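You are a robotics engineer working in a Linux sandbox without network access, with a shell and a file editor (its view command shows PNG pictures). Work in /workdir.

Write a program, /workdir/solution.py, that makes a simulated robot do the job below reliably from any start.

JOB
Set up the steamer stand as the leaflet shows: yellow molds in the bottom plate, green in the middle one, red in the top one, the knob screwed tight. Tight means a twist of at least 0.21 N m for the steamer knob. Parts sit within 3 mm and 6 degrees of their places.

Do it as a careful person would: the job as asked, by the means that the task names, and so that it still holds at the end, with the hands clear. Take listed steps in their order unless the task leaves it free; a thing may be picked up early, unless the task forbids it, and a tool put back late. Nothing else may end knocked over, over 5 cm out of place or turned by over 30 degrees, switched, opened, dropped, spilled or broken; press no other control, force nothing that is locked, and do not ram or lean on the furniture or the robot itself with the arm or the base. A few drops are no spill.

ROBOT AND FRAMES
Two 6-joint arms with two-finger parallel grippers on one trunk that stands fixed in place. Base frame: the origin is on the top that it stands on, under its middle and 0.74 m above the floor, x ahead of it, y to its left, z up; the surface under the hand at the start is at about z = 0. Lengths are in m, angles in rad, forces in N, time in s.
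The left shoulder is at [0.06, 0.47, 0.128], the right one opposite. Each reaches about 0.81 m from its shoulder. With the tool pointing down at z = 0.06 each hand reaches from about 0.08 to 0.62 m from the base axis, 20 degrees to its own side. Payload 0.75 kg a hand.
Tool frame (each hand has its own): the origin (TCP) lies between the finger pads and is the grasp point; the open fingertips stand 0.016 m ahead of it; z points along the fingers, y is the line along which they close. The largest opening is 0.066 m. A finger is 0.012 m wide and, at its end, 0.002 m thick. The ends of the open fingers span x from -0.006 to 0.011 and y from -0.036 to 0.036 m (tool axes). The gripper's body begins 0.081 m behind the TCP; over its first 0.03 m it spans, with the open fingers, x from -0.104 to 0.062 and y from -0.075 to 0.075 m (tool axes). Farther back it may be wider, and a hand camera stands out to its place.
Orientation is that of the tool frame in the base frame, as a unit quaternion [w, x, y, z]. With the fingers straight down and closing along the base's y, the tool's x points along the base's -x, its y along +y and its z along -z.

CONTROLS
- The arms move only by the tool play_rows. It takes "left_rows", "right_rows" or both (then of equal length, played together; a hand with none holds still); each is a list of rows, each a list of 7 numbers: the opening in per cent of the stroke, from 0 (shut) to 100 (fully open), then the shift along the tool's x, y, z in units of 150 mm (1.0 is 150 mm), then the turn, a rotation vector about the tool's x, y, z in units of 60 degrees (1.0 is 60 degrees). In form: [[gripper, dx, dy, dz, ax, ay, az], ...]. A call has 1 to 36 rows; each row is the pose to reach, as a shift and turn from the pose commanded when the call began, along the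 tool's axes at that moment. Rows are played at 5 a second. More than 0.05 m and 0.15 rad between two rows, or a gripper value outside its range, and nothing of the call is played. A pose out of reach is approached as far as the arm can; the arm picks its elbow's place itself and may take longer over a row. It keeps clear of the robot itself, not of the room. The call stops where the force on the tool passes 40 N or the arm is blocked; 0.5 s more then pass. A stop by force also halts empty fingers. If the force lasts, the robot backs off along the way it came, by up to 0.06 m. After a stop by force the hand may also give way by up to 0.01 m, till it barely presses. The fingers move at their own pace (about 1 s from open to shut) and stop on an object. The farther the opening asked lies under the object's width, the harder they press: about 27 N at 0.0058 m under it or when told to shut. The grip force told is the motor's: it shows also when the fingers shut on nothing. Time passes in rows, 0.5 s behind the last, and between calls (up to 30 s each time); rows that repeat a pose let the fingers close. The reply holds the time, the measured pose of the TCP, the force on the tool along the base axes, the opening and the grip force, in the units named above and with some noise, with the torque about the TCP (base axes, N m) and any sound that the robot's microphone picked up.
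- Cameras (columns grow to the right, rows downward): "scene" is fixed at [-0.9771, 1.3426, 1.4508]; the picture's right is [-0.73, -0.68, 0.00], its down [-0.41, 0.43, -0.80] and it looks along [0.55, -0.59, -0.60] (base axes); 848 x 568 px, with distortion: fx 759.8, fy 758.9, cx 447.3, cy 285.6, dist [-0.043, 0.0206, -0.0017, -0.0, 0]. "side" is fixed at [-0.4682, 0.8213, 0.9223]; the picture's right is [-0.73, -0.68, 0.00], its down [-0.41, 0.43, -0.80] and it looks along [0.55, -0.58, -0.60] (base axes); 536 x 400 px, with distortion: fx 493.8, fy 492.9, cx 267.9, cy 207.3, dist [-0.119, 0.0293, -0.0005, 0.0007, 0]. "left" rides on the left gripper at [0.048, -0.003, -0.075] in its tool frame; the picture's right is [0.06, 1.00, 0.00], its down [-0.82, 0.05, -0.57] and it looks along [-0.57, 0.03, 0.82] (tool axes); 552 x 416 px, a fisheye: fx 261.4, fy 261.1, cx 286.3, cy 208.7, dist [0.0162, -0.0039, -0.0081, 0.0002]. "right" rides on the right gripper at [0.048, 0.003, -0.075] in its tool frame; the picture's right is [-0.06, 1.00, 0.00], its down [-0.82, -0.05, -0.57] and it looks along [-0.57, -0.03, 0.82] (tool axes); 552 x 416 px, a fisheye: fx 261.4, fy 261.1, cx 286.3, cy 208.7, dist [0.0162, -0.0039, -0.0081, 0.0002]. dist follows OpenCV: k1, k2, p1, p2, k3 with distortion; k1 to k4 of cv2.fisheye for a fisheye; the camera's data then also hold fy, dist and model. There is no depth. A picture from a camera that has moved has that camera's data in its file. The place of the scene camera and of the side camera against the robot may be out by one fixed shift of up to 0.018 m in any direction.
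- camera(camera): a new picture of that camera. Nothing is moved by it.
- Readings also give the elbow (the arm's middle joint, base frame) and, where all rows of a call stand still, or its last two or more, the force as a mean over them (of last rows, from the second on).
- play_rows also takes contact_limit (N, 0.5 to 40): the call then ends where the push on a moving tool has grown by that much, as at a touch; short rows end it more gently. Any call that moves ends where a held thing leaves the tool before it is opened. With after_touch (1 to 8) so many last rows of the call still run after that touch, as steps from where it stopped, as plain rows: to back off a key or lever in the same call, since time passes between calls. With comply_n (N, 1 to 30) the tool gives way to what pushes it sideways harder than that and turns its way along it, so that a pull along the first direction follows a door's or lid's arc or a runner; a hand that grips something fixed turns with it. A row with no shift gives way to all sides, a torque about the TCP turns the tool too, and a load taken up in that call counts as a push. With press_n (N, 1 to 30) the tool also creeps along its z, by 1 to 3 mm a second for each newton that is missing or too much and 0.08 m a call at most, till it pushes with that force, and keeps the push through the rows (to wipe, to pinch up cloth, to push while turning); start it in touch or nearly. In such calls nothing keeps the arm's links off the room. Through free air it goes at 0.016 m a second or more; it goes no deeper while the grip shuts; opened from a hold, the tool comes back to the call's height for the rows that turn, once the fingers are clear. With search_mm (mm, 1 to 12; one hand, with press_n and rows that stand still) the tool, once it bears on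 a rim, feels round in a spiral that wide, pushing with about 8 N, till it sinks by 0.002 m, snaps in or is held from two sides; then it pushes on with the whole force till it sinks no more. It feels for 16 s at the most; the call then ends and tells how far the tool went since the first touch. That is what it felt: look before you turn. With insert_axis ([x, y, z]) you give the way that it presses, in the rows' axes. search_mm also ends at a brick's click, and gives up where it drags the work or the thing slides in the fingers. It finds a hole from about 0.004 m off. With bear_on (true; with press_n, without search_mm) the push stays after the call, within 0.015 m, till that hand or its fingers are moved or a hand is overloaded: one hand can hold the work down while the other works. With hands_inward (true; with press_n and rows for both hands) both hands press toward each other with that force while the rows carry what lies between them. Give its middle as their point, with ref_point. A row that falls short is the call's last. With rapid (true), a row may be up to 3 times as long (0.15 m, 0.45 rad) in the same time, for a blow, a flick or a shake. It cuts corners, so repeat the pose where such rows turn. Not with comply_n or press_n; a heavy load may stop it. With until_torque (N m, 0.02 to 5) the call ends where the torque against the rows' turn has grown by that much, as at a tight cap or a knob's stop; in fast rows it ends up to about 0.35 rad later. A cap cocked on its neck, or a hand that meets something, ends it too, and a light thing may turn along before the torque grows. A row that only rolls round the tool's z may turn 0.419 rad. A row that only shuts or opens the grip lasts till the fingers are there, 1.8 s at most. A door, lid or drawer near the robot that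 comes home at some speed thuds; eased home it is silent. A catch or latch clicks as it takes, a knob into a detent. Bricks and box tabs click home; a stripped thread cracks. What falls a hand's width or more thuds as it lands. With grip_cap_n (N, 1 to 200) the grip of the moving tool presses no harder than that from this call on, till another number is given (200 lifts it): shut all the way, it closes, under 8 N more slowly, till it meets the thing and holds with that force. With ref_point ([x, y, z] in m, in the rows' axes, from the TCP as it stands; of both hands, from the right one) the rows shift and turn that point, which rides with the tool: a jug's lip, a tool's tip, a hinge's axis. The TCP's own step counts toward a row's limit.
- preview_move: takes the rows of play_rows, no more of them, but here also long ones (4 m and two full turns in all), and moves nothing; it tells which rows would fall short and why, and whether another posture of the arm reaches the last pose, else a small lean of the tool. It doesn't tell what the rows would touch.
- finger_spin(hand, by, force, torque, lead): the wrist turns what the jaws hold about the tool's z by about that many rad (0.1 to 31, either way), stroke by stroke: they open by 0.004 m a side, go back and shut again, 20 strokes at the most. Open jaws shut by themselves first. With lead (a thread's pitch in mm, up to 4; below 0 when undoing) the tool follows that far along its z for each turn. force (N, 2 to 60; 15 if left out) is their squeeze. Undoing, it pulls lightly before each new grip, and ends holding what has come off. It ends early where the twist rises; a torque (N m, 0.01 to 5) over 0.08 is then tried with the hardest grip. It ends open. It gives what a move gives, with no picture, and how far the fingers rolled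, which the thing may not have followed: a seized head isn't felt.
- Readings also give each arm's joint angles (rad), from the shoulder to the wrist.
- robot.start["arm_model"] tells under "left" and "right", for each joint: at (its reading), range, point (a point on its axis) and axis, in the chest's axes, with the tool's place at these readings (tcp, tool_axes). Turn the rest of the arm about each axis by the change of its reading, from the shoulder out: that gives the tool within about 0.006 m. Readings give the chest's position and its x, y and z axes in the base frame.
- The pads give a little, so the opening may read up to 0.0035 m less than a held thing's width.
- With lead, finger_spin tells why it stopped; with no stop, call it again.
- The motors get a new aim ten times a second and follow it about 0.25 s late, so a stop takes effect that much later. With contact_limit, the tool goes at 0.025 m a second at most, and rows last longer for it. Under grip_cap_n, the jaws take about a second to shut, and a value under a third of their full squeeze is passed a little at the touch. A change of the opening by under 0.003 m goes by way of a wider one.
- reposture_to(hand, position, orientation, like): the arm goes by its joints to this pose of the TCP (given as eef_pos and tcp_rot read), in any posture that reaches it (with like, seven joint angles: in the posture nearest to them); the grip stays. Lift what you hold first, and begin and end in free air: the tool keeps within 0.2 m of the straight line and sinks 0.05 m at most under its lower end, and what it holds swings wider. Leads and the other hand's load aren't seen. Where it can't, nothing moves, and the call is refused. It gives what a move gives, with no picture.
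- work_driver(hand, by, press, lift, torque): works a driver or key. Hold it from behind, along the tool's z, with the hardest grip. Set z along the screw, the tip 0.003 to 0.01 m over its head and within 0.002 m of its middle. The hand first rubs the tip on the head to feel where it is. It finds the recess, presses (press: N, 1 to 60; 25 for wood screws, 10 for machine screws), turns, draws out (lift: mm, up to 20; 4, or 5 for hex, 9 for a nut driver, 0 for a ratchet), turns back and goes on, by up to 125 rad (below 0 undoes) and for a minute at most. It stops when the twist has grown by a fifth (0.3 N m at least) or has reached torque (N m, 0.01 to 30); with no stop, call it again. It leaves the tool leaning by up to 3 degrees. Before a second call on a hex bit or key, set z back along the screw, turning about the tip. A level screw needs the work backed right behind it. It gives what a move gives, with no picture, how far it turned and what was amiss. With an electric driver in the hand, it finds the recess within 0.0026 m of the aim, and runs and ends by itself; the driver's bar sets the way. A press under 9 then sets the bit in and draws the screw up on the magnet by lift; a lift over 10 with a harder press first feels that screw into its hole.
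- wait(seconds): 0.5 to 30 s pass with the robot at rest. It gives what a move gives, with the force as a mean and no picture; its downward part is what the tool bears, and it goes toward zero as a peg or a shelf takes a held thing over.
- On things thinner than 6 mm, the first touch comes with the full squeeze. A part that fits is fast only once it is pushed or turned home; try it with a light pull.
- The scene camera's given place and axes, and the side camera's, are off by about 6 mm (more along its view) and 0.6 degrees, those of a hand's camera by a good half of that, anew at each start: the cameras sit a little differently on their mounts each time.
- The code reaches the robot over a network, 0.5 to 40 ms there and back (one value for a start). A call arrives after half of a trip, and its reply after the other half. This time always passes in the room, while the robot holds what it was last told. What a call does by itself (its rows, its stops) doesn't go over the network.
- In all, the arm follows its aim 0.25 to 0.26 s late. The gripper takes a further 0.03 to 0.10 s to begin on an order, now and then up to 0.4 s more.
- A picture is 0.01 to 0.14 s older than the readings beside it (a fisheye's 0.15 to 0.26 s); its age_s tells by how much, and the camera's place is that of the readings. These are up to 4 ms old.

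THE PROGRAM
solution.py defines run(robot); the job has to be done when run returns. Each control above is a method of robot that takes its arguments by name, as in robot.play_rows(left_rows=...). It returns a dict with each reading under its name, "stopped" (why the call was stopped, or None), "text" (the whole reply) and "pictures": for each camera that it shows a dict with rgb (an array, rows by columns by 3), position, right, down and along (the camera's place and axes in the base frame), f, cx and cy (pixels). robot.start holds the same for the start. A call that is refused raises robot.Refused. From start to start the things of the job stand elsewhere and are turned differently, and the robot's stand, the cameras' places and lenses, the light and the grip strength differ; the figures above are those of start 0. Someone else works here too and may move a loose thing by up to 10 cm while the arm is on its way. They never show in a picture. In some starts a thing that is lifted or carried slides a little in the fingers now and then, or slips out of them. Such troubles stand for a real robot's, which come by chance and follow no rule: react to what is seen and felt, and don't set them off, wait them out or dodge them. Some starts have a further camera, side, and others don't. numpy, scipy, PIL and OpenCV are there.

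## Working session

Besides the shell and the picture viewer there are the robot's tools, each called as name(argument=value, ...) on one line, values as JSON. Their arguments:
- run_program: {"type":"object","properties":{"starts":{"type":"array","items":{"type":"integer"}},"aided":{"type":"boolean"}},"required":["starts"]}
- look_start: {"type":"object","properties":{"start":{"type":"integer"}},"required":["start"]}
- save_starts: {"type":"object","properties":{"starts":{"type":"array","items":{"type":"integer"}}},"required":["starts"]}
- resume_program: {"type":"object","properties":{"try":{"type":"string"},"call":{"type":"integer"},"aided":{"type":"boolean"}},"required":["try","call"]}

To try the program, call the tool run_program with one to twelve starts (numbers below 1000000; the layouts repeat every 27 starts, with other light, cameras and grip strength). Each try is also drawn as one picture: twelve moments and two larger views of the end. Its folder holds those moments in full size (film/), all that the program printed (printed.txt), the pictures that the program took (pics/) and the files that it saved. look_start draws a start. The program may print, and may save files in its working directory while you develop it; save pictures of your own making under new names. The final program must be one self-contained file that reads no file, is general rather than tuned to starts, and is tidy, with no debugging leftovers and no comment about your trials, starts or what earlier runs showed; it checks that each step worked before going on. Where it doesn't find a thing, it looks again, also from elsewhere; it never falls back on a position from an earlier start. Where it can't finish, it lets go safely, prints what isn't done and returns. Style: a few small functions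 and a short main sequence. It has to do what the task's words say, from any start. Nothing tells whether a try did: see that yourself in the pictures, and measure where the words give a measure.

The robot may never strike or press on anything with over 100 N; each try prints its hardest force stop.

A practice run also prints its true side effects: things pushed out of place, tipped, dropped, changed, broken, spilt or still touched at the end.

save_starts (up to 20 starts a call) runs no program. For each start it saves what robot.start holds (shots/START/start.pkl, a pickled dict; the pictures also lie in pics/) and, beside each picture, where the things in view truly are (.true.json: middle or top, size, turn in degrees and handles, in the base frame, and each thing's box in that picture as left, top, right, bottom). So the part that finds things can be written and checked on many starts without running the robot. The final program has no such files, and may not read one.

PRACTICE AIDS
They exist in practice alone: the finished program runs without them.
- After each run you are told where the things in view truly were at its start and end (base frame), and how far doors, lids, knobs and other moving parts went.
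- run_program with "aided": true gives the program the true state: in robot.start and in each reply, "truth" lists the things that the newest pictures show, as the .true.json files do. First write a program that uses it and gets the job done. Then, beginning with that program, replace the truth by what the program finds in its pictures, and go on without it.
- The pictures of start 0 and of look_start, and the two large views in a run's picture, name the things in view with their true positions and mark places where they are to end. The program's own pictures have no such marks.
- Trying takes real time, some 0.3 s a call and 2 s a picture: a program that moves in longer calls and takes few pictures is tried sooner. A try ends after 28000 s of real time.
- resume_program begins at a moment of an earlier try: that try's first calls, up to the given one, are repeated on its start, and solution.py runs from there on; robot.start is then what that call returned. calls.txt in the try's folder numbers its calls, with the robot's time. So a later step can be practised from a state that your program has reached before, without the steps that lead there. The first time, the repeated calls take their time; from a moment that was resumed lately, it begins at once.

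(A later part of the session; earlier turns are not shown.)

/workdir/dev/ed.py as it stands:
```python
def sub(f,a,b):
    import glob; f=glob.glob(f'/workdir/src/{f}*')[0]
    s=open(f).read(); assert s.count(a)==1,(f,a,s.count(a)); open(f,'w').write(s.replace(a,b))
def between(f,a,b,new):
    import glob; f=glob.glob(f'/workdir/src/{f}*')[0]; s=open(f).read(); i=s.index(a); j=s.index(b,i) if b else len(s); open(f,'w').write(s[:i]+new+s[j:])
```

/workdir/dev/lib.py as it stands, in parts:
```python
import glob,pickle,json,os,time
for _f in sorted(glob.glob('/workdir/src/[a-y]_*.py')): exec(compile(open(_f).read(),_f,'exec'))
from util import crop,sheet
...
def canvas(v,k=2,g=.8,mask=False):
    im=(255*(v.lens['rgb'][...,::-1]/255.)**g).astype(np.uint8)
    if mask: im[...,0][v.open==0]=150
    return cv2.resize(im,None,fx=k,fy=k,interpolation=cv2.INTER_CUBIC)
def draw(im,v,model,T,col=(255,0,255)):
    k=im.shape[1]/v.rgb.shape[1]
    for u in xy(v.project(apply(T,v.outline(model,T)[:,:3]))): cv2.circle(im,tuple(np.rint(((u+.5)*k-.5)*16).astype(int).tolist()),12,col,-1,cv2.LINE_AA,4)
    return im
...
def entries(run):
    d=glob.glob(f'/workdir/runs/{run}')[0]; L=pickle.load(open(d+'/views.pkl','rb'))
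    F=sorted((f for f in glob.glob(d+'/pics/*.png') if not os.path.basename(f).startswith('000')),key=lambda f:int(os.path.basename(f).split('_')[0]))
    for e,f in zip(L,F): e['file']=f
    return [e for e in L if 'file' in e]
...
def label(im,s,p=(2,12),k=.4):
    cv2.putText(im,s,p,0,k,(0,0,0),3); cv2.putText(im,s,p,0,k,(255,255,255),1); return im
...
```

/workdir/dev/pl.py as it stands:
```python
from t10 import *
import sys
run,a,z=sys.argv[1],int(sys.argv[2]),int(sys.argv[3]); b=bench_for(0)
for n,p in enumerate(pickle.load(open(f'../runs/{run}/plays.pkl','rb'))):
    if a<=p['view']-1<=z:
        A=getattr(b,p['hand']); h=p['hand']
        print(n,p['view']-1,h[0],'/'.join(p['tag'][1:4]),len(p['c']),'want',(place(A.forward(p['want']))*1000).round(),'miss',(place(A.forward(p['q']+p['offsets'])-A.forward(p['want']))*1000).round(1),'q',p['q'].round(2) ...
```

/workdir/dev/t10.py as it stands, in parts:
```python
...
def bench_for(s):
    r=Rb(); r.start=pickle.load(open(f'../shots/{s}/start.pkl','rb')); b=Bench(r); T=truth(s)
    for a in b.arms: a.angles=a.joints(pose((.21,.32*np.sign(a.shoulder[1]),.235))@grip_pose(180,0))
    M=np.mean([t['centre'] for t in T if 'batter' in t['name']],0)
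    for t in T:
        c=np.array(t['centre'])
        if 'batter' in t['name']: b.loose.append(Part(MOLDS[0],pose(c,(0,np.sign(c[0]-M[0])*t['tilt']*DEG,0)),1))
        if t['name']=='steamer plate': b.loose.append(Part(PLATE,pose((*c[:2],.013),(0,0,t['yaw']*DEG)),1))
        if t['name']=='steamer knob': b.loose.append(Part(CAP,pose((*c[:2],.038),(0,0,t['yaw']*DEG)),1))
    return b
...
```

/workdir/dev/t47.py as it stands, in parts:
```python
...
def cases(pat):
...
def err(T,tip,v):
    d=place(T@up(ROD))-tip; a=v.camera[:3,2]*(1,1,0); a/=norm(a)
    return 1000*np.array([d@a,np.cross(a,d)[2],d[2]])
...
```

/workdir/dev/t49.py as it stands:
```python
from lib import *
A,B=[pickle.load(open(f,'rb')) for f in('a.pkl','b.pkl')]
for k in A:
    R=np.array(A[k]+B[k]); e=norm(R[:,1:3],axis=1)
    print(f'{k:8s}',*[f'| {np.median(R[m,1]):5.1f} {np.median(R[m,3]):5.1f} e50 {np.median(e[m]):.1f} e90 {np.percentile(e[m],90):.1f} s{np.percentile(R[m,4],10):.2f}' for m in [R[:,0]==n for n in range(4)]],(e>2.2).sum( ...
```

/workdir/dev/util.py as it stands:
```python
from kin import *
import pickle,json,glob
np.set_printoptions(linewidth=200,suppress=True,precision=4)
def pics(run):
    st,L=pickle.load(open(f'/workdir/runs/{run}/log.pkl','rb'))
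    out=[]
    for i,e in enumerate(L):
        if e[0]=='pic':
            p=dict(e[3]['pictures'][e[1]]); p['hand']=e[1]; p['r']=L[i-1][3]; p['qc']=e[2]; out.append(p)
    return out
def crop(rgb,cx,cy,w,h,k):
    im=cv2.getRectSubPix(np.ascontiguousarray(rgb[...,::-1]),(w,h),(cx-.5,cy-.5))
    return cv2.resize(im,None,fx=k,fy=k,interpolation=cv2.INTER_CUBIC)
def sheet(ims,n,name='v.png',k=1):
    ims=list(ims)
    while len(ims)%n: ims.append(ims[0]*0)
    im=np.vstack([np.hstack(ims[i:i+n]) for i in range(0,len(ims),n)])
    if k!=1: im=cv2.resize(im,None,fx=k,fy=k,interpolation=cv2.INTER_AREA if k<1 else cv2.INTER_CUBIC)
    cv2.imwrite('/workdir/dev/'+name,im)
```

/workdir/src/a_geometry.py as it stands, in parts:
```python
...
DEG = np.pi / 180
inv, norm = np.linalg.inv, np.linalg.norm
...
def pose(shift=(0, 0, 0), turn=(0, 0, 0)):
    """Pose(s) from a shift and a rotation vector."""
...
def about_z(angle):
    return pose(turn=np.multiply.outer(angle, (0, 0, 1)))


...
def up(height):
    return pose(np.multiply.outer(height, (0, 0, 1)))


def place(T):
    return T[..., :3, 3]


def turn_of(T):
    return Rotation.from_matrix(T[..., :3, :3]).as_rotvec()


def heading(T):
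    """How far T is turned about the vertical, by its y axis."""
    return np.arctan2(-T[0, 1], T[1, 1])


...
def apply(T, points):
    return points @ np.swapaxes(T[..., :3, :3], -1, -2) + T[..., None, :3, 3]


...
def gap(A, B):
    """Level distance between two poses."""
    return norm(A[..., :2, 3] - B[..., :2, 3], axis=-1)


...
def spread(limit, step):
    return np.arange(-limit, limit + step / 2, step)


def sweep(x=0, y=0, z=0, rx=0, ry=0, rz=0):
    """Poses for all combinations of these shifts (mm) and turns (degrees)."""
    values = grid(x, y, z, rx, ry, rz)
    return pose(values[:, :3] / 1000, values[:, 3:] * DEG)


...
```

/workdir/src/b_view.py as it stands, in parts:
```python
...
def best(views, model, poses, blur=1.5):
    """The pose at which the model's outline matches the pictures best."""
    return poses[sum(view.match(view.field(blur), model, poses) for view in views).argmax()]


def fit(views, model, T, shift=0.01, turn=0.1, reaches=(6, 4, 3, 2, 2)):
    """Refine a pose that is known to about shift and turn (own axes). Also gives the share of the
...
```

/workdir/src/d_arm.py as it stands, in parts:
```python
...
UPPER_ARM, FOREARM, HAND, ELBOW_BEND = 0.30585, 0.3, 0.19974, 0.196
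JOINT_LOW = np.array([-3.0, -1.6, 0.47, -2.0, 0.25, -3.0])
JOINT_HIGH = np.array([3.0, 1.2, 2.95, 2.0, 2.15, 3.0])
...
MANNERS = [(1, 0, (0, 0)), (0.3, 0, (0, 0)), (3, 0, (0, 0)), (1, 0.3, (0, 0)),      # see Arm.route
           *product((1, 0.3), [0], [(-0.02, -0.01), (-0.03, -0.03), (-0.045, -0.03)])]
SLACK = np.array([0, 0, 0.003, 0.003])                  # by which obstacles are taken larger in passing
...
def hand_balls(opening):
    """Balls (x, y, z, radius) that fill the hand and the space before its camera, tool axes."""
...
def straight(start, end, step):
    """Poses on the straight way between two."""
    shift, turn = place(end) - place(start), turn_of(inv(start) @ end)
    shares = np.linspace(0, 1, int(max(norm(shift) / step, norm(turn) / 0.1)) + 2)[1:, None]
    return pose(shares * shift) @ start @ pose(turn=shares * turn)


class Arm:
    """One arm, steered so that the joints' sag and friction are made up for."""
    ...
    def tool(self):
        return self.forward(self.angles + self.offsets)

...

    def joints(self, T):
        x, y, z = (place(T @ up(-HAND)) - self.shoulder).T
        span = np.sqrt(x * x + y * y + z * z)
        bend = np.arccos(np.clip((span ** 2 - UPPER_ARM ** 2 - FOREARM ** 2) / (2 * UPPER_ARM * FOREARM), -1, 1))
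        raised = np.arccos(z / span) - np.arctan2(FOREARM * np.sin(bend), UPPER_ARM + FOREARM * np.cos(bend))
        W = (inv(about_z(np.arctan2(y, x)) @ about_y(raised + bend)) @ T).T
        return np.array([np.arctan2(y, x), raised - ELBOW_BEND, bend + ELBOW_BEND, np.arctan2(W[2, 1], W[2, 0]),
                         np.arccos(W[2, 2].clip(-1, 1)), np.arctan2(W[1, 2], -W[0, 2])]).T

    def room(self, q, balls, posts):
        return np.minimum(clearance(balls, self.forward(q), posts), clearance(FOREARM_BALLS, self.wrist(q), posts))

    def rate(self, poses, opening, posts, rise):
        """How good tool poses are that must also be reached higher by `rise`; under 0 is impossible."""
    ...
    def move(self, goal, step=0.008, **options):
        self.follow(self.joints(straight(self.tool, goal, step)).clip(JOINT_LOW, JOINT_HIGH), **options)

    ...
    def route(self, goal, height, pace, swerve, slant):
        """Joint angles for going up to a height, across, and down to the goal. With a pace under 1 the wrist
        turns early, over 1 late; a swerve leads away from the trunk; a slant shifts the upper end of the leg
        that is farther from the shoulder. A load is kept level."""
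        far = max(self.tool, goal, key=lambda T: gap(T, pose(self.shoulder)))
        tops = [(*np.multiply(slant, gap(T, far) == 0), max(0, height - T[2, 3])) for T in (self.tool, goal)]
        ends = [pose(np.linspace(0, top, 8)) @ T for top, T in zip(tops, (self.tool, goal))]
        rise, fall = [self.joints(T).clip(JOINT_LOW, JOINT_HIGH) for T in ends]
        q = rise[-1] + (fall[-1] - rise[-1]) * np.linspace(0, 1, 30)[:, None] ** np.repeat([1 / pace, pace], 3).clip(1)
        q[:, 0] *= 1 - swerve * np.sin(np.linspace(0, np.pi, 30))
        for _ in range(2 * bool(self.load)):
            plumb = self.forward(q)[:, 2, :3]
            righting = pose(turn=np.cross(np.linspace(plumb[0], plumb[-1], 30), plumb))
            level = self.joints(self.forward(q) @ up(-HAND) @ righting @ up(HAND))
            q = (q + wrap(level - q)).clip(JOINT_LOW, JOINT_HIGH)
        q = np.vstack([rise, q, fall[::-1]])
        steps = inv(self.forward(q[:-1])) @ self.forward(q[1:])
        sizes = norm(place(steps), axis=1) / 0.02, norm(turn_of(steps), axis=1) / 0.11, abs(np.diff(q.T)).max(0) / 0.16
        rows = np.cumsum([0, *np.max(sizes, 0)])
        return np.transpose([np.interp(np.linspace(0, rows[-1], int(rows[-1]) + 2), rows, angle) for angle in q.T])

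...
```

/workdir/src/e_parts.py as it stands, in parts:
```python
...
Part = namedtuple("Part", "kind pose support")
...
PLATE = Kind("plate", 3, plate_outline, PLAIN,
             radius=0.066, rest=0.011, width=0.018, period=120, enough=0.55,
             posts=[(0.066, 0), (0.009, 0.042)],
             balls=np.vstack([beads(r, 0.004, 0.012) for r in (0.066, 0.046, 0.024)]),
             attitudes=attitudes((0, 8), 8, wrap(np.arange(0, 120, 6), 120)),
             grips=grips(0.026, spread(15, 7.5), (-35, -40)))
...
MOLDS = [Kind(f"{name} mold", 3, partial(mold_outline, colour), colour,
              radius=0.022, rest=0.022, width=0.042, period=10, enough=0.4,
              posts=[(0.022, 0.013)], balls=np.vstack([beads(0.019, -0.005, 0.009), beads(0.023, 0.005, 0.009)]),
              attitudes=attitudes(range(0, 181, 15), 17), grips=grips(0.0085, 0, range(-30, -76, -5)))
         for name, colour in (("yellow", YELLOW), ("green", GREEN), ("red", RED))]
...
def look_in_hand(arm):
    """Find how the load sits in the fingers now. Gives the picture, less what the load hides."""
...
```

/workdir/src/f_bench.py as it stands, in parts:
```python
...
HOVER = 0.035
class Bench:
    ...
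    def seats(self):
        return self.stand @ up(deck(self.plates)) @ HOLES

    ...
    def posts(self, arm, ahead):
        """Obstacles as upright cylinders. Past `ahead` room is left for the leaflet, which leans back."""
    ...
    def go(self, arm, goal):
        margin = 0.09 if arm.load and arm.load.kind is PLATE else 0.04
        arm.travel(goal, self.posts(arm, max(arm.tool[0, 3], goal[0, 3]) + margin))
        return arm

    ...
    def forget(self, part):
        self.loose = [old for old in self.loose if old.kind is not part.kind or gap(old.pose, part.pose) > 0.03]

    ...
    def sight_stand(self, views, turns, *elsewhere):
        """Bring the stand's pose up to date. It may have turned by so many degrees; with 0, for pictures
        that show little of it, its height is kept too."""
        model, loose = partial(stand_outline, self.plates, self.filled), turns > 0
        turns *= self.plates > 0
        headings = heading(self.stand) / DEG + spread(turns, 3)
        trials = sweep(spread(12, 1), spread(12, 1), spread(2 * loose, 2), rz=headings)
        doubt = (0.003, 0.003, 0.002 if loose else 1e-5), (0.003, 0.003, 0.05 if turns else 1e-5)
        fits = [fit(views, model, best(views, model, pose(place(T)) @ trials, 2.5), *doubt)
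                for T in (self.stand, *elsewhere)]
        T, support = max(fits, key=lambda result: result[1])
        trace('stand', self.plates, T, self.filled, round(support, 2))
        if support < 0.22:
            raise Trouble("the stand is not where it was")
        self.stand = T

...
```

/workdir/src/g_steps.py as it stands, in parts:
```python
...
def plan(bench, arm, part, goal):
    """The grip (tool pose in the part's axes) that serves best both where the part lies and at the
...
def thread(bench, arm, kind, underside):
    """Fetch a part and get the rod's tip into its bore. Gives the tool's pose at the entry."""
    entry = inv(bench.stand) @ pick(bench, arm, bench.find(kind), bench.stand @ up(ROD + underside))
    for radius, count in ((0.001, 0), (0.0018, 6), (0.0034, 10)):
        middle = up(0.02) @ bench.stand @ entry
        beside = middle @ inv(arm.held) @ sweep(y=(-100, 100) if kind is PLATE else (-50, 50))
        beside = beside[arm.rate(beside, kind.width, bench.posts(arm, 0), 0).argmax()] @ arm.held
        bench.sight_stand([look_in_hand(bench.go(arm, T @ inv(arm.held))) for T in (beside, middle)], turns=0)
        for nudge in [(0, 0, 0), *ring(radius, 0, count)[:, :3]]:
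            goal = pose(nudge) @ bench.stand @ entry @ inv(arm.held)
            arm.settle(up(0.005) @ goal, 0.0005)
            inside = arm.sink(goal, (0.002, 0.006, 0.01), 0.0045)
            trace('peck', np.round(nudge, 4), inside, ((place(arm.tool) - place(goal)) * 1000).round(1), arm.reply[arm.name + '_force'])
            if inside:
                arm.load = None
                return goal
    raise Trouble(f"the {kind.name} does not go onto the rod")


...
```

```bash
cd /workdir/dev; cat > t48.py <<'E'
from t47 import *
def sight(views,n,prev,z,turn,rot,lean=0,zs=0,xy=.003,blur=1.5,reaches=(6,4,3,2,2),pivot=.1):
    model=partial(stand_outline,n,[0,1,2] if n else [])
    if not C: C[0]=best(views,model,pose(place(prev))@sweep(spread(12,1),spread(12,1),rz=heading(prev)/DEG),2.5)
    def m2(eye):
        o=model(eye+(0,0,pivot)); return o-(0,0,pivot,0,0,0,0)
    T=C[0]@up(pivot)
    if lean:
        if (lean,zs,blur) not in C: C[lean,zs,blur]=best(views,m2,T@sweep(spread(4,1),spread(4,1),spread(zs,2),spread(lean,.7),spread(lean,.7)),blur)
        T=C[lean,zs,blur]
    T,s=fit(views,m2,T,(xy,xy,z),(turn,turn,rot),reaches)
    return T@up(-pivot),s
C={}
r=(3,2,2)
V=dict(base=(1e-5,.003,1e-5),z=(.002,.003,1e-5),l=(.002,.01,.01,2.1,0),lz=(.002,.01,.01,2.1,4),lzr=(.002,.01,.01,2.1,4,.003,1.5,r),lzr1=(.002,.01,.01,2.1,4,.003,1,r))
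R={k:[] for k in V}; keep=[]
for run,j,n,kind,prev,views,tip,T in cases(sys.argv[1]):
    C.clear()
    for k,a in V.items():
        T,s=sight(views,n,prev,*a); R[k].append((n,*err(T,tip,views[1]),s))
    if max(norm(R[k][-1][1:3]) for k in V)>2.8: print(run[-3:],j,n,*[np.round(R[k][-1][1:],1) for k in ('base','lz','lzr1')],(T[:2,2]/DEG).round(1))
pickle.dump(R,open(sys.argv[2],'wb'))
E
time (python3 t48.py '02[67]_*[0-7]' a.pkl & python3 t48.py '028_*' b.pkl; wait); python3 t49.py
```

```text
147 111 2 [ 2.4  0.  -1.1  0.3] [ 3.3 -0.1 -2.1  0.4] [ 3.3 -0.1 -2.1  0.4] [ 0.9 -1.2]
166 28 0 [ 5.2 -1.4  3.1  0.4] [ 4.1 -1.1  0.3  0.6] [ 4.1 -1.1  0.3  0.6] [-0.1  0.9]
166 30 0 [ 3.  -2.   2.5  0.4] [ 6.  -3.5 -1.3  0.5] [ 6.  -4.1 -1.5  0.4] [-2.2 -0.6]
166 90 1 [ 3.7 -2.3 -1.7  0.3] [ 0.  -1.1 -0.4  0.4] [ 1.5 -1.3 -0.8  0.4] [1. 1.]
166 102 1 [ 3.6 -1.6 -2.   0.3] [ 1.1 -0.8 -3.2  0.4] [ 1.2 -0.8 -3.4  0.4] [0.6 1.5]
166 114 1 [ 3.  -1.8 -3.1  0.3] [-0.7 -0.9 -1.5  0.4] [-0.9 -1.  -1.4  0.4] [0.2 2. ]
166 144 2 [ 3.4 -1.6 -0.3  0.3] [ 2.7 -1.1  0.9  0.4] [ 2.8 -1.1  0.8  0.4] [0.5 0.6]
166 146 2 [ 4.5 -3.5 -0.9  0.3] [ 2.9 -1.2  0.8  0.5] [ 2.9 -1.2  0.8  0.4] [0.7 1. ]
166 92 1 [ 3.4 -2.8 -2.   0.2] [-0.7 -1.8 -0.6  0.3] [-0.4 -1.8 -0.7  0.3] [1.2 0.5]
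166 104 1 [ 2.8 11.  -2.5  0.2] [4.1 3.2 1.9 0.2] [3.  2.3 2.8 0.2] [-2.1 -0.5]
170 29 0 [-1.6  0.3  2.3  0.5] [ 2.8 -1.1 -0.7  0.7] [ 2.8 -1.1 -0.7  0.7] [ 0.2 -1.5]
170 97 2 [ 1.5  0.1 -0.1  0.3] [1.9 0.3 0.7 0.4] [ 3.1 -1.7 -0.9  0.4] [ 0.6 -1. ]
173 60 1 [-0.4  0.7 -0.   0.5] [ 5.2 -7.6 -6.   0.4] [-0.5  0.8  1.2  0.6] [ 0.3 -0.3]
174 113 2 [ 4.6 -2.6 -2.2  0.4] [2.1 0.6 0.5 0.4] [1.9 0.7 0.6 0.4] [-0.3  0.2]
181 29 0 [-2.9 -0.6  4.8  0.5] [-3.1 -0.5  4.8  0.5] [-3.1 -0.5  4.8  0.5] [0.  0.2]
181 97 2 [ 1.9  1.7 -0.7  0.3] [ 2.2  1.7 -2.3  0.3] [ 2.2  1.7 -2.1  0.3] [0.4 0.2]
185 29 0 [-2.8 -0.7  2.2  0.6] [-2.7 -0.8  1.5  0.7] [-2.6 -0.7  1.6  0.7] [-0.1  0.1]
124 65 1 [-1.2  0.5  0.2  0.6] [-0.3  0.3  3.1  0.6] [-0.5  0.4  3.3  0.6] [ 0.6 -1. ]
124 99 2 [ 1.   0.1 -0.3  0.4] [ 1.8  0.4 -1.5  0.4] [3.5 0.1 0.3 0.4] [ 1.2 -1.2]
126 68 1 [ 0.4 -0.4 -0.4  0.5] [ 2.9 -0.3 -4.3  0.5] [ 2.6 -0.3 -3.2  0.6] [ 0.5 -0.1]
130 28 0 [-4.4  1.   5.1  0.5] [1.  0.7 0.8 0.7] [1.  0.9 0.9 0.7] [ 0.6 -1. ]
131 95 2 [-0.6 -0.6 -1.2  0.3] [-2.3 -0.2  0.8  0.4] [-2.3 -0.2  0.8  0.4] [0.1 0.1]
133 62 1 [-0.6 -0.5 -0.8  0.5] [ 6.4 -0.4 -3.5  0.4] [ 2.3 -0.2 -2.2  0.6] [ 0.8 -0.1]
134 58 1 [-0.9 -0.4 -0.4  0.5] [-0.9 -0.4  0.3  0.5] [-3.4 -0.4 -0.1  0.5] [-0.2  0.6]
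134 94 2 [ 2.4  0.8 -0.9  0.3] [ 4.1 -0.   0.1  0.3] [3.1 0.4 0.6 0.4] [ 0.1 -1. ]
136 58 1 [-1.8 -0.3  0.3  0.4] [ 3.6 -0.5 -1.7  0.3] [ 3.5 -0.6 -1.4  0.3] [ 0.6 -1.6]
140 29 0 [-0.3  0.7  3.4  0.5] [-3.4  0.8  4.7  0.5] [-3.3  0.8  4.9  0.5] [-0.2  0.4]
140 57 1 [-1.3 -0.2  0.6  0.5] [-1.2 -0.3  2.7  0.5] [-1.3 -0.3  2.7  0.6] [ 0.1 -0.4]
140 89 2 [2.3 0.2 1.  0.3] [ 2.6  0.  -3.2  0.4] [ 2.9 -0.1 -0.7  0.4] [ 0.2 -0.8]
142 139 1 [-0.1 -0.7 -0.2  0.5] [ 0.1 -0.6  0.6  0.6] [ 3.1 -4.  -2.5  0.4] [-0.1 -0.9]
144 28 0 [-3.8 -0.2  4.3  0.4] [-0.2  0.   1.8  0.5] [ 0.1 -0.   1.7  0.5] [ 0.6 -0.7]
144 56 1 [-3.7  0.8 -0.7  0.5] [-2.8  0.6  2.2  0.6] [-2.8  0.6  2.3  0.6] [ 0.3 -0.9]
144 90 2 [ 0.9 -1.3 -1.4  0.4] [ 3.8 -4.7 -4.3  0.5] [ 3.8 -4.7 -4.3  0.5] [ 0.7 -1.9]
145 87 2 [ 2.2  1.1 -1.   0.4] [ 4.5 -0.9 -2.7  0.4] [ 3.1 -0.3 -2.6  0.4] [-0.2 -1.1]
base     |   0.4   2.1 e50 1.2 e90 3.7 s0.44 |  -0.1  -0.9 e50 1.2 e90 3.9 s0.26 |   1.2  -0.9 e50 1.7 e90 2.6 s0.31 |   0.8  -0.8 e50 1.1 e90 2.2 s0.36 29
z        |   0.7   0.3 e50 1.2 e90 2.6 s0.49 |  -0.3  -0.4 e50 1.1 e90 3.9 s0.25 |   1.3  -0.6 e50 1.5 e90 2.7 s0.33 |   0.7  -0.3 e50 1.1 e90 1.8 s0.37 24
l        |   0.7   0.8 e50 1.3 e90 2.9 s0.54 |   0.1  -0.5 e50 1.4 e90 3.4 s0.33 |   1.4  -0.8 e50 1.8 e90 3.7 s0.35 |   1.0  -0.2 e50 1.2 e90 1.9 s0.40 30
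lz       |   0.7   0.3 e50 1.3 e90 3.3 s0.54 |   0.0  -0.4 e50 1.1 e90 3.7 s0.33 |   1.6  -0.1 e50 1.9 e90 3.3 s0.35 |   1.0  -0.2 e50 1.2 e90 1.9 s0.39 26
lzr      |   0.7   0.3 e50 1.3 e90 3.3 s0.54 |   0.2  -0.3 e50 1.4 e90 3.6 s0.29 |   1.8  -0.1 e50 1.9 e90 3.3 s0.34 |   1.0  -0.2 e50 1.2 e90 2.0 s0.40 28
lzr1     |   0.8   0.3 e50 1.4 e90 3.3 s0.54 |   0.2  -0.7 e50 1.5 e90 3.4 s0.31 |   1.7  -0.1 e50 2.0 e90 3.3 s0.36 |   0.9  -0.2 e50 1.2 e90 2.0 s0.40 30
real	2m49.214s
user	4m18.810s
sys	0m36.745s
```

```bash
cd /workdir/dev; cat > t51.py <<'E'
from t47 import *
ims=[]
for pat,js in (('027_start144',(28,56,90)),('028_start174',(113,)),('028_start181',(29,)),('028_start166',(144,))):
  for run,j,n,kind,prev,views,tip,T in cases(pat):
    if j not in js: continue
    v=views[0]; im=canvas(v,1.25)
    side=v.tool[:3,1]*np.sign((place(T)-place(v.tool))@v.tool[:3,1]); fw=v.camera[:3,2]*(1,1,0); fw/=norm(fw)
    for d,col in ((.015*side+.03*fw+(0,0,.02),(255,0,0)),):
        draw(im,v,partial(stand_outline,n,[0,1,2] if n else []),pose(d)@T,col)
    ims.append(label(im,f'{run} {j}'))
sheet(ims,2)
E
python3 t51.py
```

```text
(no output)
```

View /workdir/dev/v.png

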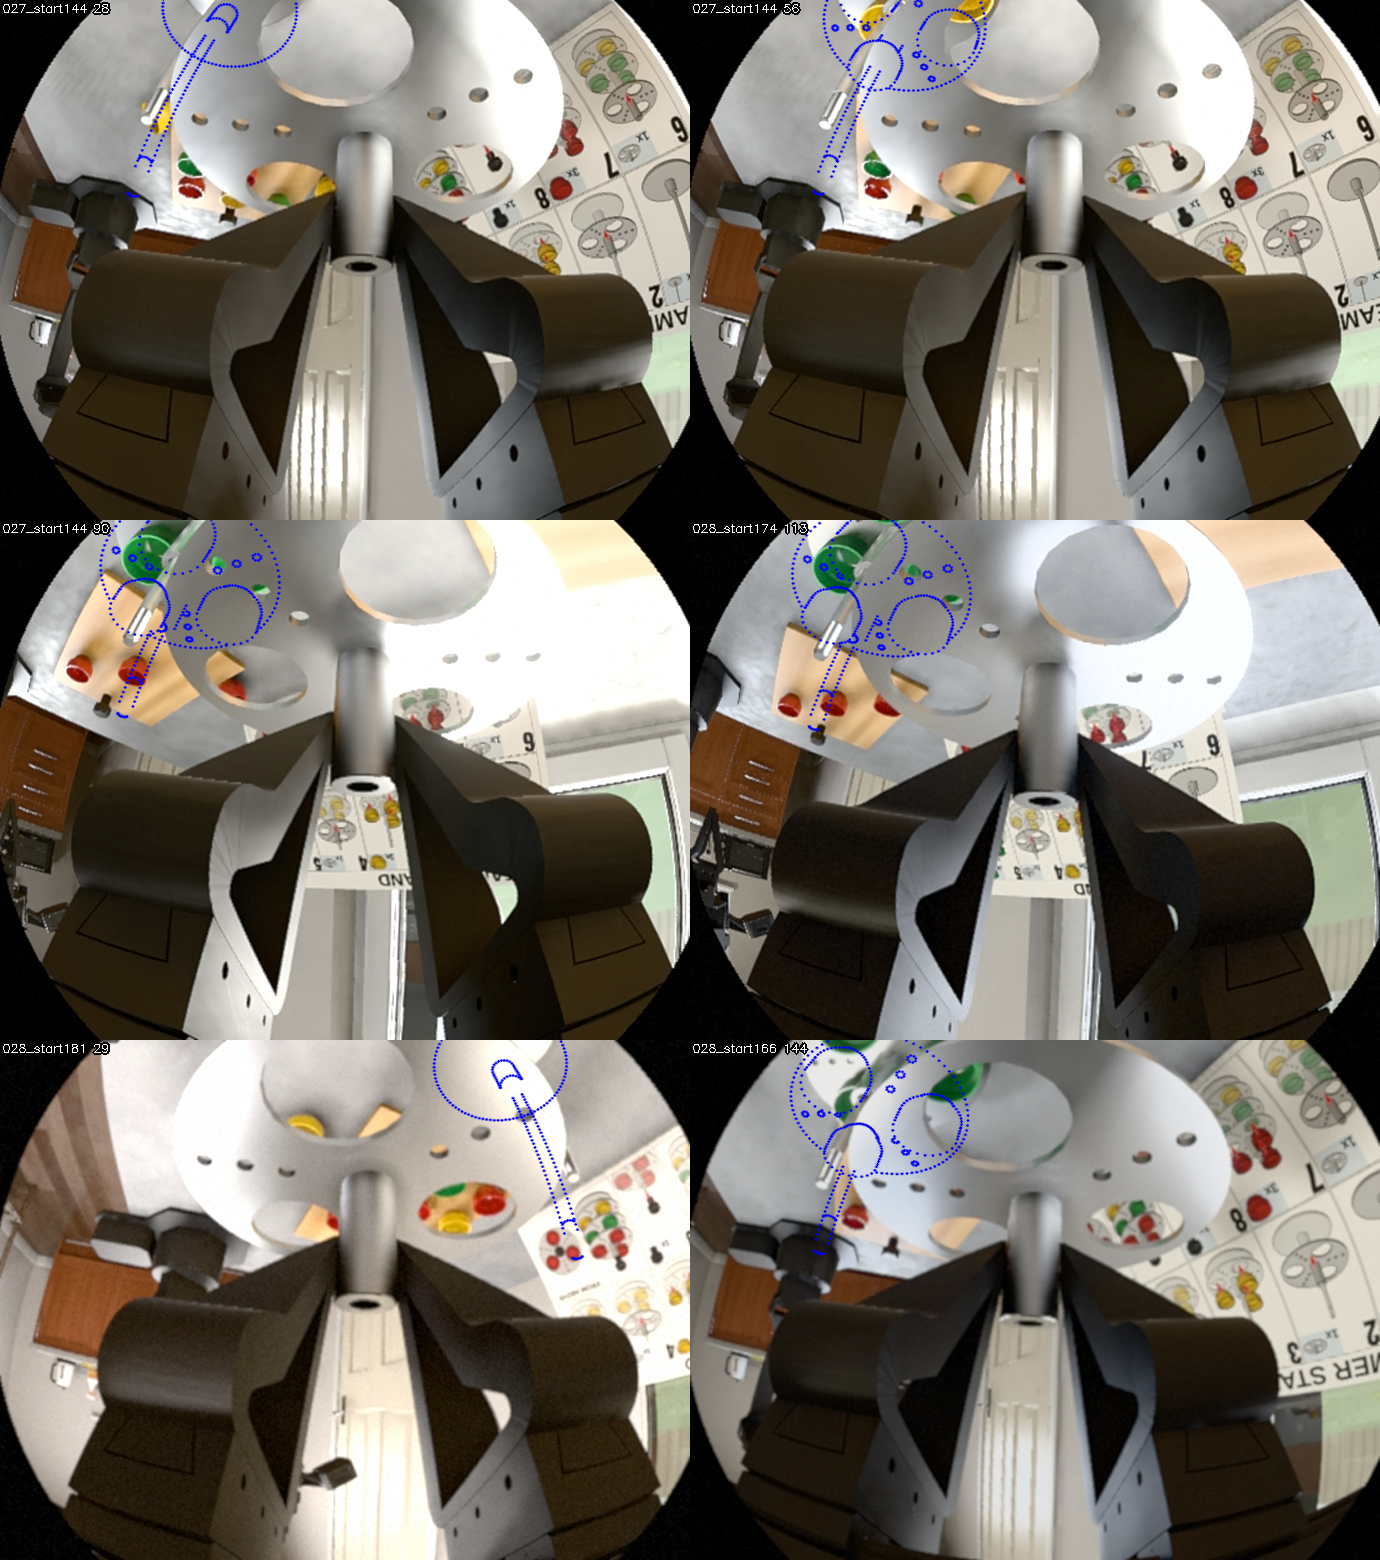

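```bash
cd /workdir/dev; python3 - <<'E'
from ed import *
sub('g_','''        middle = up(0.02) @ bench.stand @ entry
        beside = middle @ inv(arm.held) @ sweep(y=(-100, 100) if kind is PLATE else (-50, 50))
        beside = beside[arm.rate(beside, kind.width, bench.posts(arm, 0), 0).argmax()] @ arm.held
        bench.sight_stand([look_in_hand(bench.go(arm, T @ inv(arm.held))) for T in (beside, middle)], turns=0)
''','''        middle = up(0.02) @ bench.stand @ entry
        sides = middle @ inv(arm.held) @ sweep(y=(-120, 120) if kind is PLATE else (-50, 50))
        sides = sides[arm.rate(sides, kind.width, bench.posts(arm, 0), 0) > 0.1] @ arm.held
        bench.sight_stand([look_in_hand(bench.go(arm, T @ inv(arm.held))) for T in (*sides, middle)], 0)
''')
between('f_','''        """Bring the stand's pose up to date.''','''        fits = [fit(views, model, best(''','''        """Bring the stand's pose up to date. Its top plate may have turned by so many degrees."""
        model = partial(stand_outline, self.plates, self.filled)
        turns *= self.plates > 0
        trials = sweep(spread(12, 1), spread(12, 1), spread(2, 2), rz=heading(self.stand) / DEG + spread(turns, 3))
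        doubt = (0.003, 0.003, 0.002), (0.003, 0.003, 0.05 if turns else 1e-5)
''')
sub('d_','''    def joints(self, T):
''','''    def joints(self, T, least_bend=0):
''')
sub('d_','''        bend = np.arccos(np.clip((span ** 2 - UPPER_ARM ** 2 - FOREARM ** 2) / (2 * UPPER_ARM * FOREARM), -1, 1))
''','''        cosine = (span ** 2 - UPPER_ARM ** 2 - FOREARM ** 2) / (2 * UPPER_ARM * FOREARM)
        bend = np.arccos(np.clip(cosine, -1, np.cos(least_bend)))
''')
sub('d_','''    def room(self, q, balls, posts):
''','''    def nearest(self, T):
        """Joint angles within their limits that come close to the poses."""
        return self.joints(T, JOINT_LOW[2] - ELBOW_BEND).clip(JOINT_LOW, JOINT_HIGH)

    def room(self, q, balls, posts):
''')
sub('d_','self.joints(straight(self.tool, goal, step)).clip(JOINT_LOW, JOINT_HIGH)','self.nearest(straight(self.tool, goal, step))')
sub('d_','''        ends = [pose(np.linspace(0, top, 8)) @ T for top, T in zip(tops, (self.tool, goal))]
        rise, fall = [self.joints(T).clip(JOINT_LOW, JOINT_HIGH) for T in ends]
''','''        rise, fall = [self.nearest(pose(np.linspace(0, top, 8)) @ T) for top, T in zip(tops, (self.tool, goal))]
''')
sub('d_','''        sizes = norm(place(steps), axis=1) / 0.02, norm(turn_of(steps), axis=1) / 0.11, abs(np.diff(q.T)).max(0) / 0.16
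''','''        sizes = [norm(place(steps), axis=1) / 0.02, norm(turn_of(steps), axis=1) / 0.11,
                 abs(np.diff(q.T)).max(0) / 0.16, abs(np.diff(np.log(q[:, 2] - ELBOW_BEND))) / 0.08]
''')
sub('d_','''that is farther from the shoulder. A load is kept level."""''','''that is farther from the shoulder. A load is kept level, and an almost straight elbow moves slowly."""''')
E
cat t34.py; cat > t52.py <<'E'
from t10 import *
import sys
def follow(self,q): self.q=q; self.angles=q[-1]
Arm.follow=follow
S=(.244,.044)
for x in eval(sys.argv[1]):
  row=[]
  for y in (-.09,-.11,-.125,-.15,-.18):
    o=''
    for hole in (2,1,0):
        b=bench_for(4); b.loose=[p for p in b.loose if gap(p.pose,pose((x,y,0)))>.06 and gap(p.pose,pose((.166,-.129,0)))>.01 and p.pose[1,3]<0]
        b.stand=pose((*S,0),(0,0,np.arctan2(-.47-S[1],.06-S[0]))); b.plates=1; b.filled=[h for h in (2,1) if h>hole]
        p=Part(MOLDS[0],pose((x,y,.023)),1); b.loose.append(p); a=b.right
        g,goal,ok=plan(b,a,p,b.seats()[hole]); b.forget(p)
        a.angles=a.joints(up(.03)@p.pose@g); a.load,a.held,a.grip,a.opening=p,inv(g),0,.0428
        try: b.go(a,up(HOVER)@goal@g); o+='.' if ok else 'n'
        except NoWay: o+='X'; print(x,y,hole,a.angles.round(2),a.joints(up(HOVER)@goal@g).round(2))
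    row.append(o)
  print(x,row,flush=True)
E
time (python3 t52.py "(.12,.15,.173)" & python3 t52.py "(.135,.16,.19)"; wait)
```

```text
from t10 import *
import sys
def follow(self,q): self.q=np.vstack([self.angles,q]); self.angles=q[-1]; LEG.append(meas(self))
Arm.follow=follow; Arm.look=lambda s:0
rng=np.random.default_rng(0)
def meas(A):
    q=np.array([np.interp(np.arange(0,len(A.q)-1,.25),np.arange(len(A.q)),a) for a in A.q.T]).T
    balls=hand_balls(A.opening)
    if A.load: sh=np.vstack([beads(.022,.011,.002),beads(.022,.002,.002),beads(.016,-.009,.004)]); balls=np.vstack([balls,np.c_[apply(A.held,sh[:,:3]),sh[:,3]]])
    pts=apply(A.forward(q),balls[:,:3]); rod=np.hypot((norm(pts[...,:2]-S,axis=-1)-.004).clip(0),(pts[...,2]-.181).clip(0))-balls[:,3]
    tr=min((norm(pts[...,:2],axis=-1)-balls[:,3]).min(),(norm(apply(A.wrist(q),FOREARM_BALLS[:,:3])[...,:2],axis=-1)-.033).min())-.035
    return rod.min()*1000,tr*1000,q[:,2].min()*100
for S in eval(sys.argv[1]):
  for hole in (2,1):
    R=[]; bad=[]; t0=time.time()
    for s in range(0,27,2):
        b=bench_for(s); a=b.right; b.plates=1+s%3; b.filled=[2,1,0][:2-hole]
        b.stand=pose((*S,0),(0,0,np.arctan2(-.47-S[1],.06-S[0])+rng.normal()*.06))
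        b.loose=[p for p in b.loose if gap(p.pose,b.stand)>.13]
        M=[p for p in b.loose if p.kind is MOLDS[0] and tilt(p.pose)<.1]; p=M[rng.integers(len(M))]
        grip,goal,ok=plan(b,a,p,b.seats()[hole]); LEG=[]
        a.angles=a.joints(up(.03)@p.pose@grip); b.forget(p); a.load,a.held,a.opening,a.grip=p,inv(grip),.042,0
        try:
            b.go(a,up(HOVER)@goal@grip); a.load=None; a.opening=a.grip=.054
            b.peer(a,goal@grip); a.grip=STROKE; b.peer(a,M[0].pose@plan(b,a,M[0],b.seats()[0])[0]); R.append(np.ravel(LEG[:3]))
        except Trouble as e: bad.append((s,b.plates,len(LEG),str(e)[-8:]))
    print(S,hole,'min',np.min(R,0).round(),'med',np.median(R,0).round(),bad,round(time.time()-t0))
0.12 ['...', '...', '...', '...', '...']
0.135 ['...', '...', '...', '...', '...']
0.15 ['...', '...', '...', '...', '...']
0.16 ['...', '...', '...', '...', '...']
0.19 ['...', '...', '...', '...', '...']
0.173 ['...', '...', '...', '...', '...']
real	0m41.129s
user	1m9.192s
sys	0m10.336s
```

```bash
cd /workdir/dev; python3 pl.py 028_start166 36 37 | cut -c1-200 | head -12; python3 pl.py 028_start166 64 65 | cut -c1-200|tail -4; grep -E "^(3[0-9]|6[2-4]) plan" ../runs/028_start166/trace.txt; cat > t53.py <<'E'
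from t10 import *
import sys
def follow(self,q): self.q=q; self.angles=q[-1]
Arm.follow=follow
E=entries('028_start166'); e=E[47]
b=bench_for(4); a=b.right; b.loose=[p for p in b.loose if gap(p.pose,pose((.166,-.129,0)))>.01 and p.pose[1,3]<0]
b.stand=[m for m in E[42]['marks'] if m[0]=='stand'][0][2]; b.plates=1
p=Part(MOLDS[0],[m for m in E[44]['marks'] if m[0]=='again'][0][2],1); b.loose.append(p)
g,goal,ok=plan(b,a,p,b.seats()[2]); b.forget(p)
H=[m for m in e['marks'] if m[0]=='in hand'][0][2]
a.angles=a.joints(e['tool']); a.load,a.held,a.grip,a.opening=p,inv(e['tool'])@H,0,.0428
G=up(HOVER)@goal@inv(a.held); print(a.angles,a.joints(G))
posts=b.posts(a,.3); shape=p.kind.balls
balls=np.vstack([hand_balls(a.opening),np.c_[apply(a.held,shape[:,:3]),shape[:,3]]])
for h in (.08,.13,.18,.205,.23,.28):
    o=[]
    for m in MANNERS:
        q=a.route(G,h,*m); room=a.room(q,balls,posts+SLACK); i,j=np.unravel_index(room.argmin(),room.shape); o.append(f'{room.min():.2f}@{j}')
    print(h,*o)
print(posts[[1,2,12,13,14,15,16,17]])
E
python3 t53.py
```

```text
115 36 r follow/travel/go 15 want [ 170. -126.   68.] miss [-0.6  0.3 -1. ] q [ 1.58  0.1   2.15 -0.79  0.98  1.89] F [1.1, 1.5, 2.5] 0.0601  
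116 36 r follow/move/settle 6 want [ 170. -126.   43.] miss [-0.7  0.6  0. ] q [ 1.58  0.15  2.18 -0.84  0.93  1.97] F [0.6, 0.5, 3.2] 0.0601  
117 36 r grasp/pick/add_mold 2 want [ 170. -126.   43.] miss [-0.7  0.1 -1.1] q [ 1.58  0.16  2.18 -0.84  0.92  1.96] F [0.2, 0.9, 2.8] 0.0428  
118 36 r follow/move/pick 6 want [ 169. -126.   72.] miss [-0.   0.5 -0.7] q [ 1.58  0.09  2.14 -0.78  1.    1.88] F [0.5, -0.4, -4.4] 0.0428  
119 37 r follow/move/free_hands 5 want [ 169. -125.   91.] miss [-0.6 -0.7 -0.6] q [ 1.58  0.05  2.12 -0.74  1.05  1.81] F [-0.8, 0.2, -3.1] 0.0428  
120 37 r follow/travel/go 31 want [ 175. -127.   63.] miss [ 1.   0.2 -0.4] q [ 0.93  0.19  2.03  0.67  1.15 -2.08] F [-3.4, -4.1, 0.4] 0.0428  
121 37 r follow/move/sink 4 want [ 175. -127.   55.] miss [ 1.7  0.3 -0.6] q [ 0.93  0.21  2.03  0.67  1.13 -2.09] F [1.0, 1.1, 2.3] 0.0428  
122 37 r follow/move/sink 3 want [ 175. -127.   51.] miss [ 1.1 -0.6 -0.9] q [ 0.93  0.22  2.04  0.67  1.12 -2.1 ] F [0.6, 0.7, 3.1] 0.0428  
123 37 r follow/move/sink 3 want [ 175. -127.   47.] miss [ 1.4  0.3 -0.9] q [ 0.93  0.23  2.04  0.68  1.11 -2.11] F [-0.1, 0.1, 1.6] 0.0428  
124 37 r follow/move/sink 3 want [ 175. -127.   43.] miss [ 1.1  0.  -1. ] q [ 0.93  0.24  2.05  0.68  1.1  -2.12] F [0.2, -1.0, 2.7] 0.0428  
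125 37 r follow/move/sink 3 want [ 175. -127.   39.] miss [0.7 0.8 2.3] q [ 0.93  0.24  2.05  0.69  1.1  -2.12] F [1.7, 0.6, 5.5] 0.0428  
126 37 r let_go/set_down/free_hands 2 want [ 175. -127.   39.] miss [-0.2  0.  -0.2] q [ 0.93  0.24  2.05  0.7   1.09 -2.13] F [-0.3, 0.8, 2.2] 0.0547  
183 64 r follow/move/settle 6 want [ 176. -124.   41.] miss [ 0.6  0.1 -0. ] q [ 0.92  0.2   2.12  0.78  1.   -2.06] F [0.5, 1.1, 4.1] 0.0598  
184 64 r grasp/pick/add_mold 2 want [ 176. -124.   41.] miss [ 0.4  0.3 -0.4] q [ 0.92  0.2   2.12  0.79  1.   -2.08] F [-1.2, 0.1, 4.3] 0.0428  
185 64 r follow/move/pick 6 want [ 177. -124.   71.] miss [-0.6 -0.7 -0.8] q [ 0.92  0.14  2.09  0.74  1.07 -2.  ] F [-0.1, -0.8, -3.3] 0.0428  
186 65 r follow/travel/go 42 want [216.  76.  86.] miss [-0.8 -2.4  1. ] q [ 1.49  0.77  0.96 -0.62  1.46  1.61] F [0.4, 2.2, 2.2] 0.0428  
32 plan yellow mold 1 0.91 0.89
34 plan yellow mold 1 0.91 0.89
62 plan yellow mold 1 0.91 0.89
[ 1.5802  0.1017  2.1334 -0.7746  0.9581  1.8702] [ 1.4923  0.7899  0.937  -0.6148  1.4178  1.613 ]
0.08 0.02@2 0.03@2 -0.00@2 -2.31@16 -0.31@2 -0.45@2 -0.86@2 -0.31@2 -0.44@2 -0.85@2
0.13 -0.01@2 -0.01@2 0.01@2 -1.75@14 -0.32@2 -0.45@2 -0.86@2 -0.32@2 -0.46@2 -0.86@2
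0.18 -0.03@2 -0.03@2 -0.02@2 -1.74@14 -0.32@2 -0.46@2 -0.85@2 -0.31@2 -0.46@2 -0.86@2
0.205 -0.04@2 -0.04@2 -0.04@2 -1.22@14 -0.33@2 -0.47@2 -0.86@2 -0.34@2 -0.47@2 -0.85@2
0.23 0.01@2 0.01@2 0.02@2 0.79@16 -0.34@2 -0.46@2 -0.86@2 -0.35@2 -0.46@2 -0.85@2
0.28 0.15@2 0.15@2 0.15@2 0.79@16 -0.26@2 -0.46@2 -0.86@2 -0.25@2 -0.46@2 -0.86@2
[[0.     0.     0.057  0.12  ]
 [0.     0.     0.035  2.    ]
 [0.2443 0.0442 0.058  0.0032]
 [0.2443 0.0442 0.01   0.028 ]
 [0.2443 0.0442 0.004  0.179 ]
 [0.2444 0.0442 0.066  0.0312]
 [0.2444 0.0442 0.009  0.073 ]
 [0.06   0.47   0.115  0.19  ]]
```

```bash
cd /workdir/dev; cat >> t53.py <<'E'
for turn in range(0,360,20):
    G=up(HOVER)@goal@about_z(turn*DEG)@inv(a.held); a.angles=a.joints(e['tool'])
    r=a.rate((up(.004-HOVER)@G)[None],.052,posts,HOVER)[0]
    if r<.5: continue
    try: b.go(a,G); print(turn,round(r,2),a.angles.round(2),'ok',len(a.q),a.room(a.q,balls,posts).min().round(2))
    except NoWay as x: print(turn,round(r,2),a.joints(G).round(2),x)
E
python3 t53.py | tail -8; sed 's#/workdir/src/#/workdir/old/src_028/#' lib.py > /tmp/lib.py; (cd /tmp; cp /workdir/dev/{t53,t10,lay,util}.py .; sed -i 's#\.\./shots#/workdir/shots#' t10.py; python3 t53.py | grep -v "^ \[")
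```

```text
 [0.2443 0.0442 0.058  0.0032]
 [0.2443 0.0442 0.01   0.028 ]
 [0.2443 0.0442 0.004  0.179 ]
 [0.2444 0.0442 0.066  0.0312]
 [0.2444 0.0442 0.009  0.073 ]
 [0.06   0.47   0.115  0.19  ]]
0 0.89 [ 1.49  0.79  0.94 -0.61  1.42  1.61] ok 51 1.26
20 0.69 [ 1.48  0.63  1.23 -0.63  1.1   1.39] ok 41 1.32Traceback (most recent call last):
  File "/tmp/t53.py", line 1, in <module>
    from t10 import *
  File "/tmp/t10.py", line 1, in <module>
    from lib import *
  File "/tmp/lib.py", line 3, in <module>
    from util import crop,sheet
  File "/tmp/util.py", line 1, in <module>
    from kin import *
ModuleNotFoundError: No module named 'kin'
```

```bash
cd /tmp; rm util.py; PYTHONPATH=/tmp:/workdir/dev python3 t53.py | grep -v "^ \["; cd /workdir; awk '$1>=41 && $1<=47' runs/028_start166/trace.txt | grep seen | cut -c1-80
```

```text
41 seen plate [355.7 331.    7.8] t[-0.8  0.5] h2.8 0.96
41 seen plate [220.8 401.4   5.9] t[-0.7  1.4] h-57.0 0.9
41 seen plate [353.7 334.    9.1] t[-0.1  1. ] h3.0 0.94
41 seen yellow mold [ 263.5 -283.5   30.1] t[-5.2 -5.2] h0.6 0.65
41 seen yellow mold [ 395.8 -227.9   12.7] t[25.4 -2.2] h-2.0 0.87
41 seen green mold [ 278.8 -151.    22.9] t[-0.4 -1.1] h-0.0 0.59
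41 seen green mold [ 334.3 -293.1   10.6] t[-19.2   9.4] h-3.0 0.77
41 seen red mold [ 348.4 -159.3   21.2] t[-0. -0.] h0.0 0.66
41 seen red mold [ 269.6 -217.    20. ] t[0. 0.] h-0.0 0.68
41 seen knob [ 253.3 -354.3   35.1] t[-5.3  3.8] h13.3 1.0
41 seen yellow mold [ 264.8 -283.    10.7] t[0. 0.] h-0.0 0.77
41 seen yellow mold [ 173.9 -121.9   14.5] t[-0.  0.] h0.0 0.87
41 seen yellow mold [ 396.9 -227.1   13. ] t[26.1 -1.6] h-1.6 0.91
41 seen green mold [ 279.5 -148.5   18. ] t[-0. -0.] h0.0 0.45
41 seen green mold [ 201.2 -202.2   16. ] t[ -0.8 -12.5] h1.4 0.54
41 seen green mold [ 331.  -291.8   22.6] t[ 0.1 -5.9] h-0.5 0.57
41 seen red mold [ 272.4 -215.6   16.5] t[0. 0.] h-0.0 0.62
41 seen red mold [ 194.8 -271.4   10.8] t[-8.5 -2.9] h0.1 0.85
44 seen yellow mold [ 172.8 -123.9   23.1] t[-0.2 -0. ] h-0.0 0.76
46 seen yellow mold [ 172.5 -123.9   23.9] t[-0.2  0.2] h0.8 0.77Traceback (most recent call last):
  File "/tmp/t53.py", line 1, in <module>
    from t10 import *
  File "/tmp/t10.py", line 1, in <module>
    from lib import *
  File "/tmp/lib.py", line 2, in <module>
    for _f in sorted(glob.glob('/workdir/old/src_028/[a-y]_*.py')): exec(compile(open(_f).read(),_f,'exec'))
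                                                                    ~~~~^^^^^^^^^^^^^^^^^^^^^^^^^^^^^^^^^^^^
  File "/workdir/old/src_028/a_geometry.py", line 7, in <module>
    import cv2
ModuleNotFoundError: No module named 'cv2'
```

```bash
cd /tmp; PYTHONPATH=/tmp:/workdir/dev:$PYTHONPATH python3 t53.py | grep -v "^ \["; rm -f /tmp/{lib,t10,t53,lay}.py; cd /workdir; awk '$1>=42 && $1<=47' runs/028_start166/trace.txt | grep plan
```

```text
[ 1.5802  0.1017  2.1334 -0.7746  0.9581  1.8702] [ 1.4923  0.7899  0.937  -0.6148  1.4178  1.613 ]
0.08 0.03@2 -0.01@2 0.01@2 -2.31@16 -0.32@2 -0.46@2 -0.86@2 -0.32@2 -0.46@2 -0.84@2
0.13 -0.01@2 -0.01@2 0.01@2 -1.85@14 -0.29@2 -0.45@2 -0.85@2 -0.29@2 -0.46@2 -0.86@2
0.18 0.00@2 -0.03@2 -0.02@2 -2.94@14 -0.33@2 -0.46@2 -0.86@2 -0.33@2 -0.46@2 -0.85@2
0.205 -0.07@2 -0.07@2 -0.07@2 -1.48@14 -0.34@2 -0.47@2 -0.86@2 -0.32@2 -0.45@2 -0.86@2
0.23 -0.29@14 -0.21@14 -0.31@14 -2.27@14 -0.33@2 -0.44@2 -0.85@2 -0.34@2 -0.45@2 -0.84@2
0.28 -0.35@14 -0.38@14 -0.37@14 -1.54@14 -0.37@2 -0.55@2 -0.88@2 -0.37@2 -0.55@2 -0.88@2
[[0.     0.     0.057  0.12  ]
0 0.89 [ 1.49  0.79  0.94 -0.61  1.42  1.61] the right arm has no clear way
20 0.69 [ 1.48  0.63  1.23 -0.63  1.1   1.39] ok 40 1.32
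42 plan yellow mold 1 0.91 0.89
44 plan yellow mold 1 0.91 0.89
```

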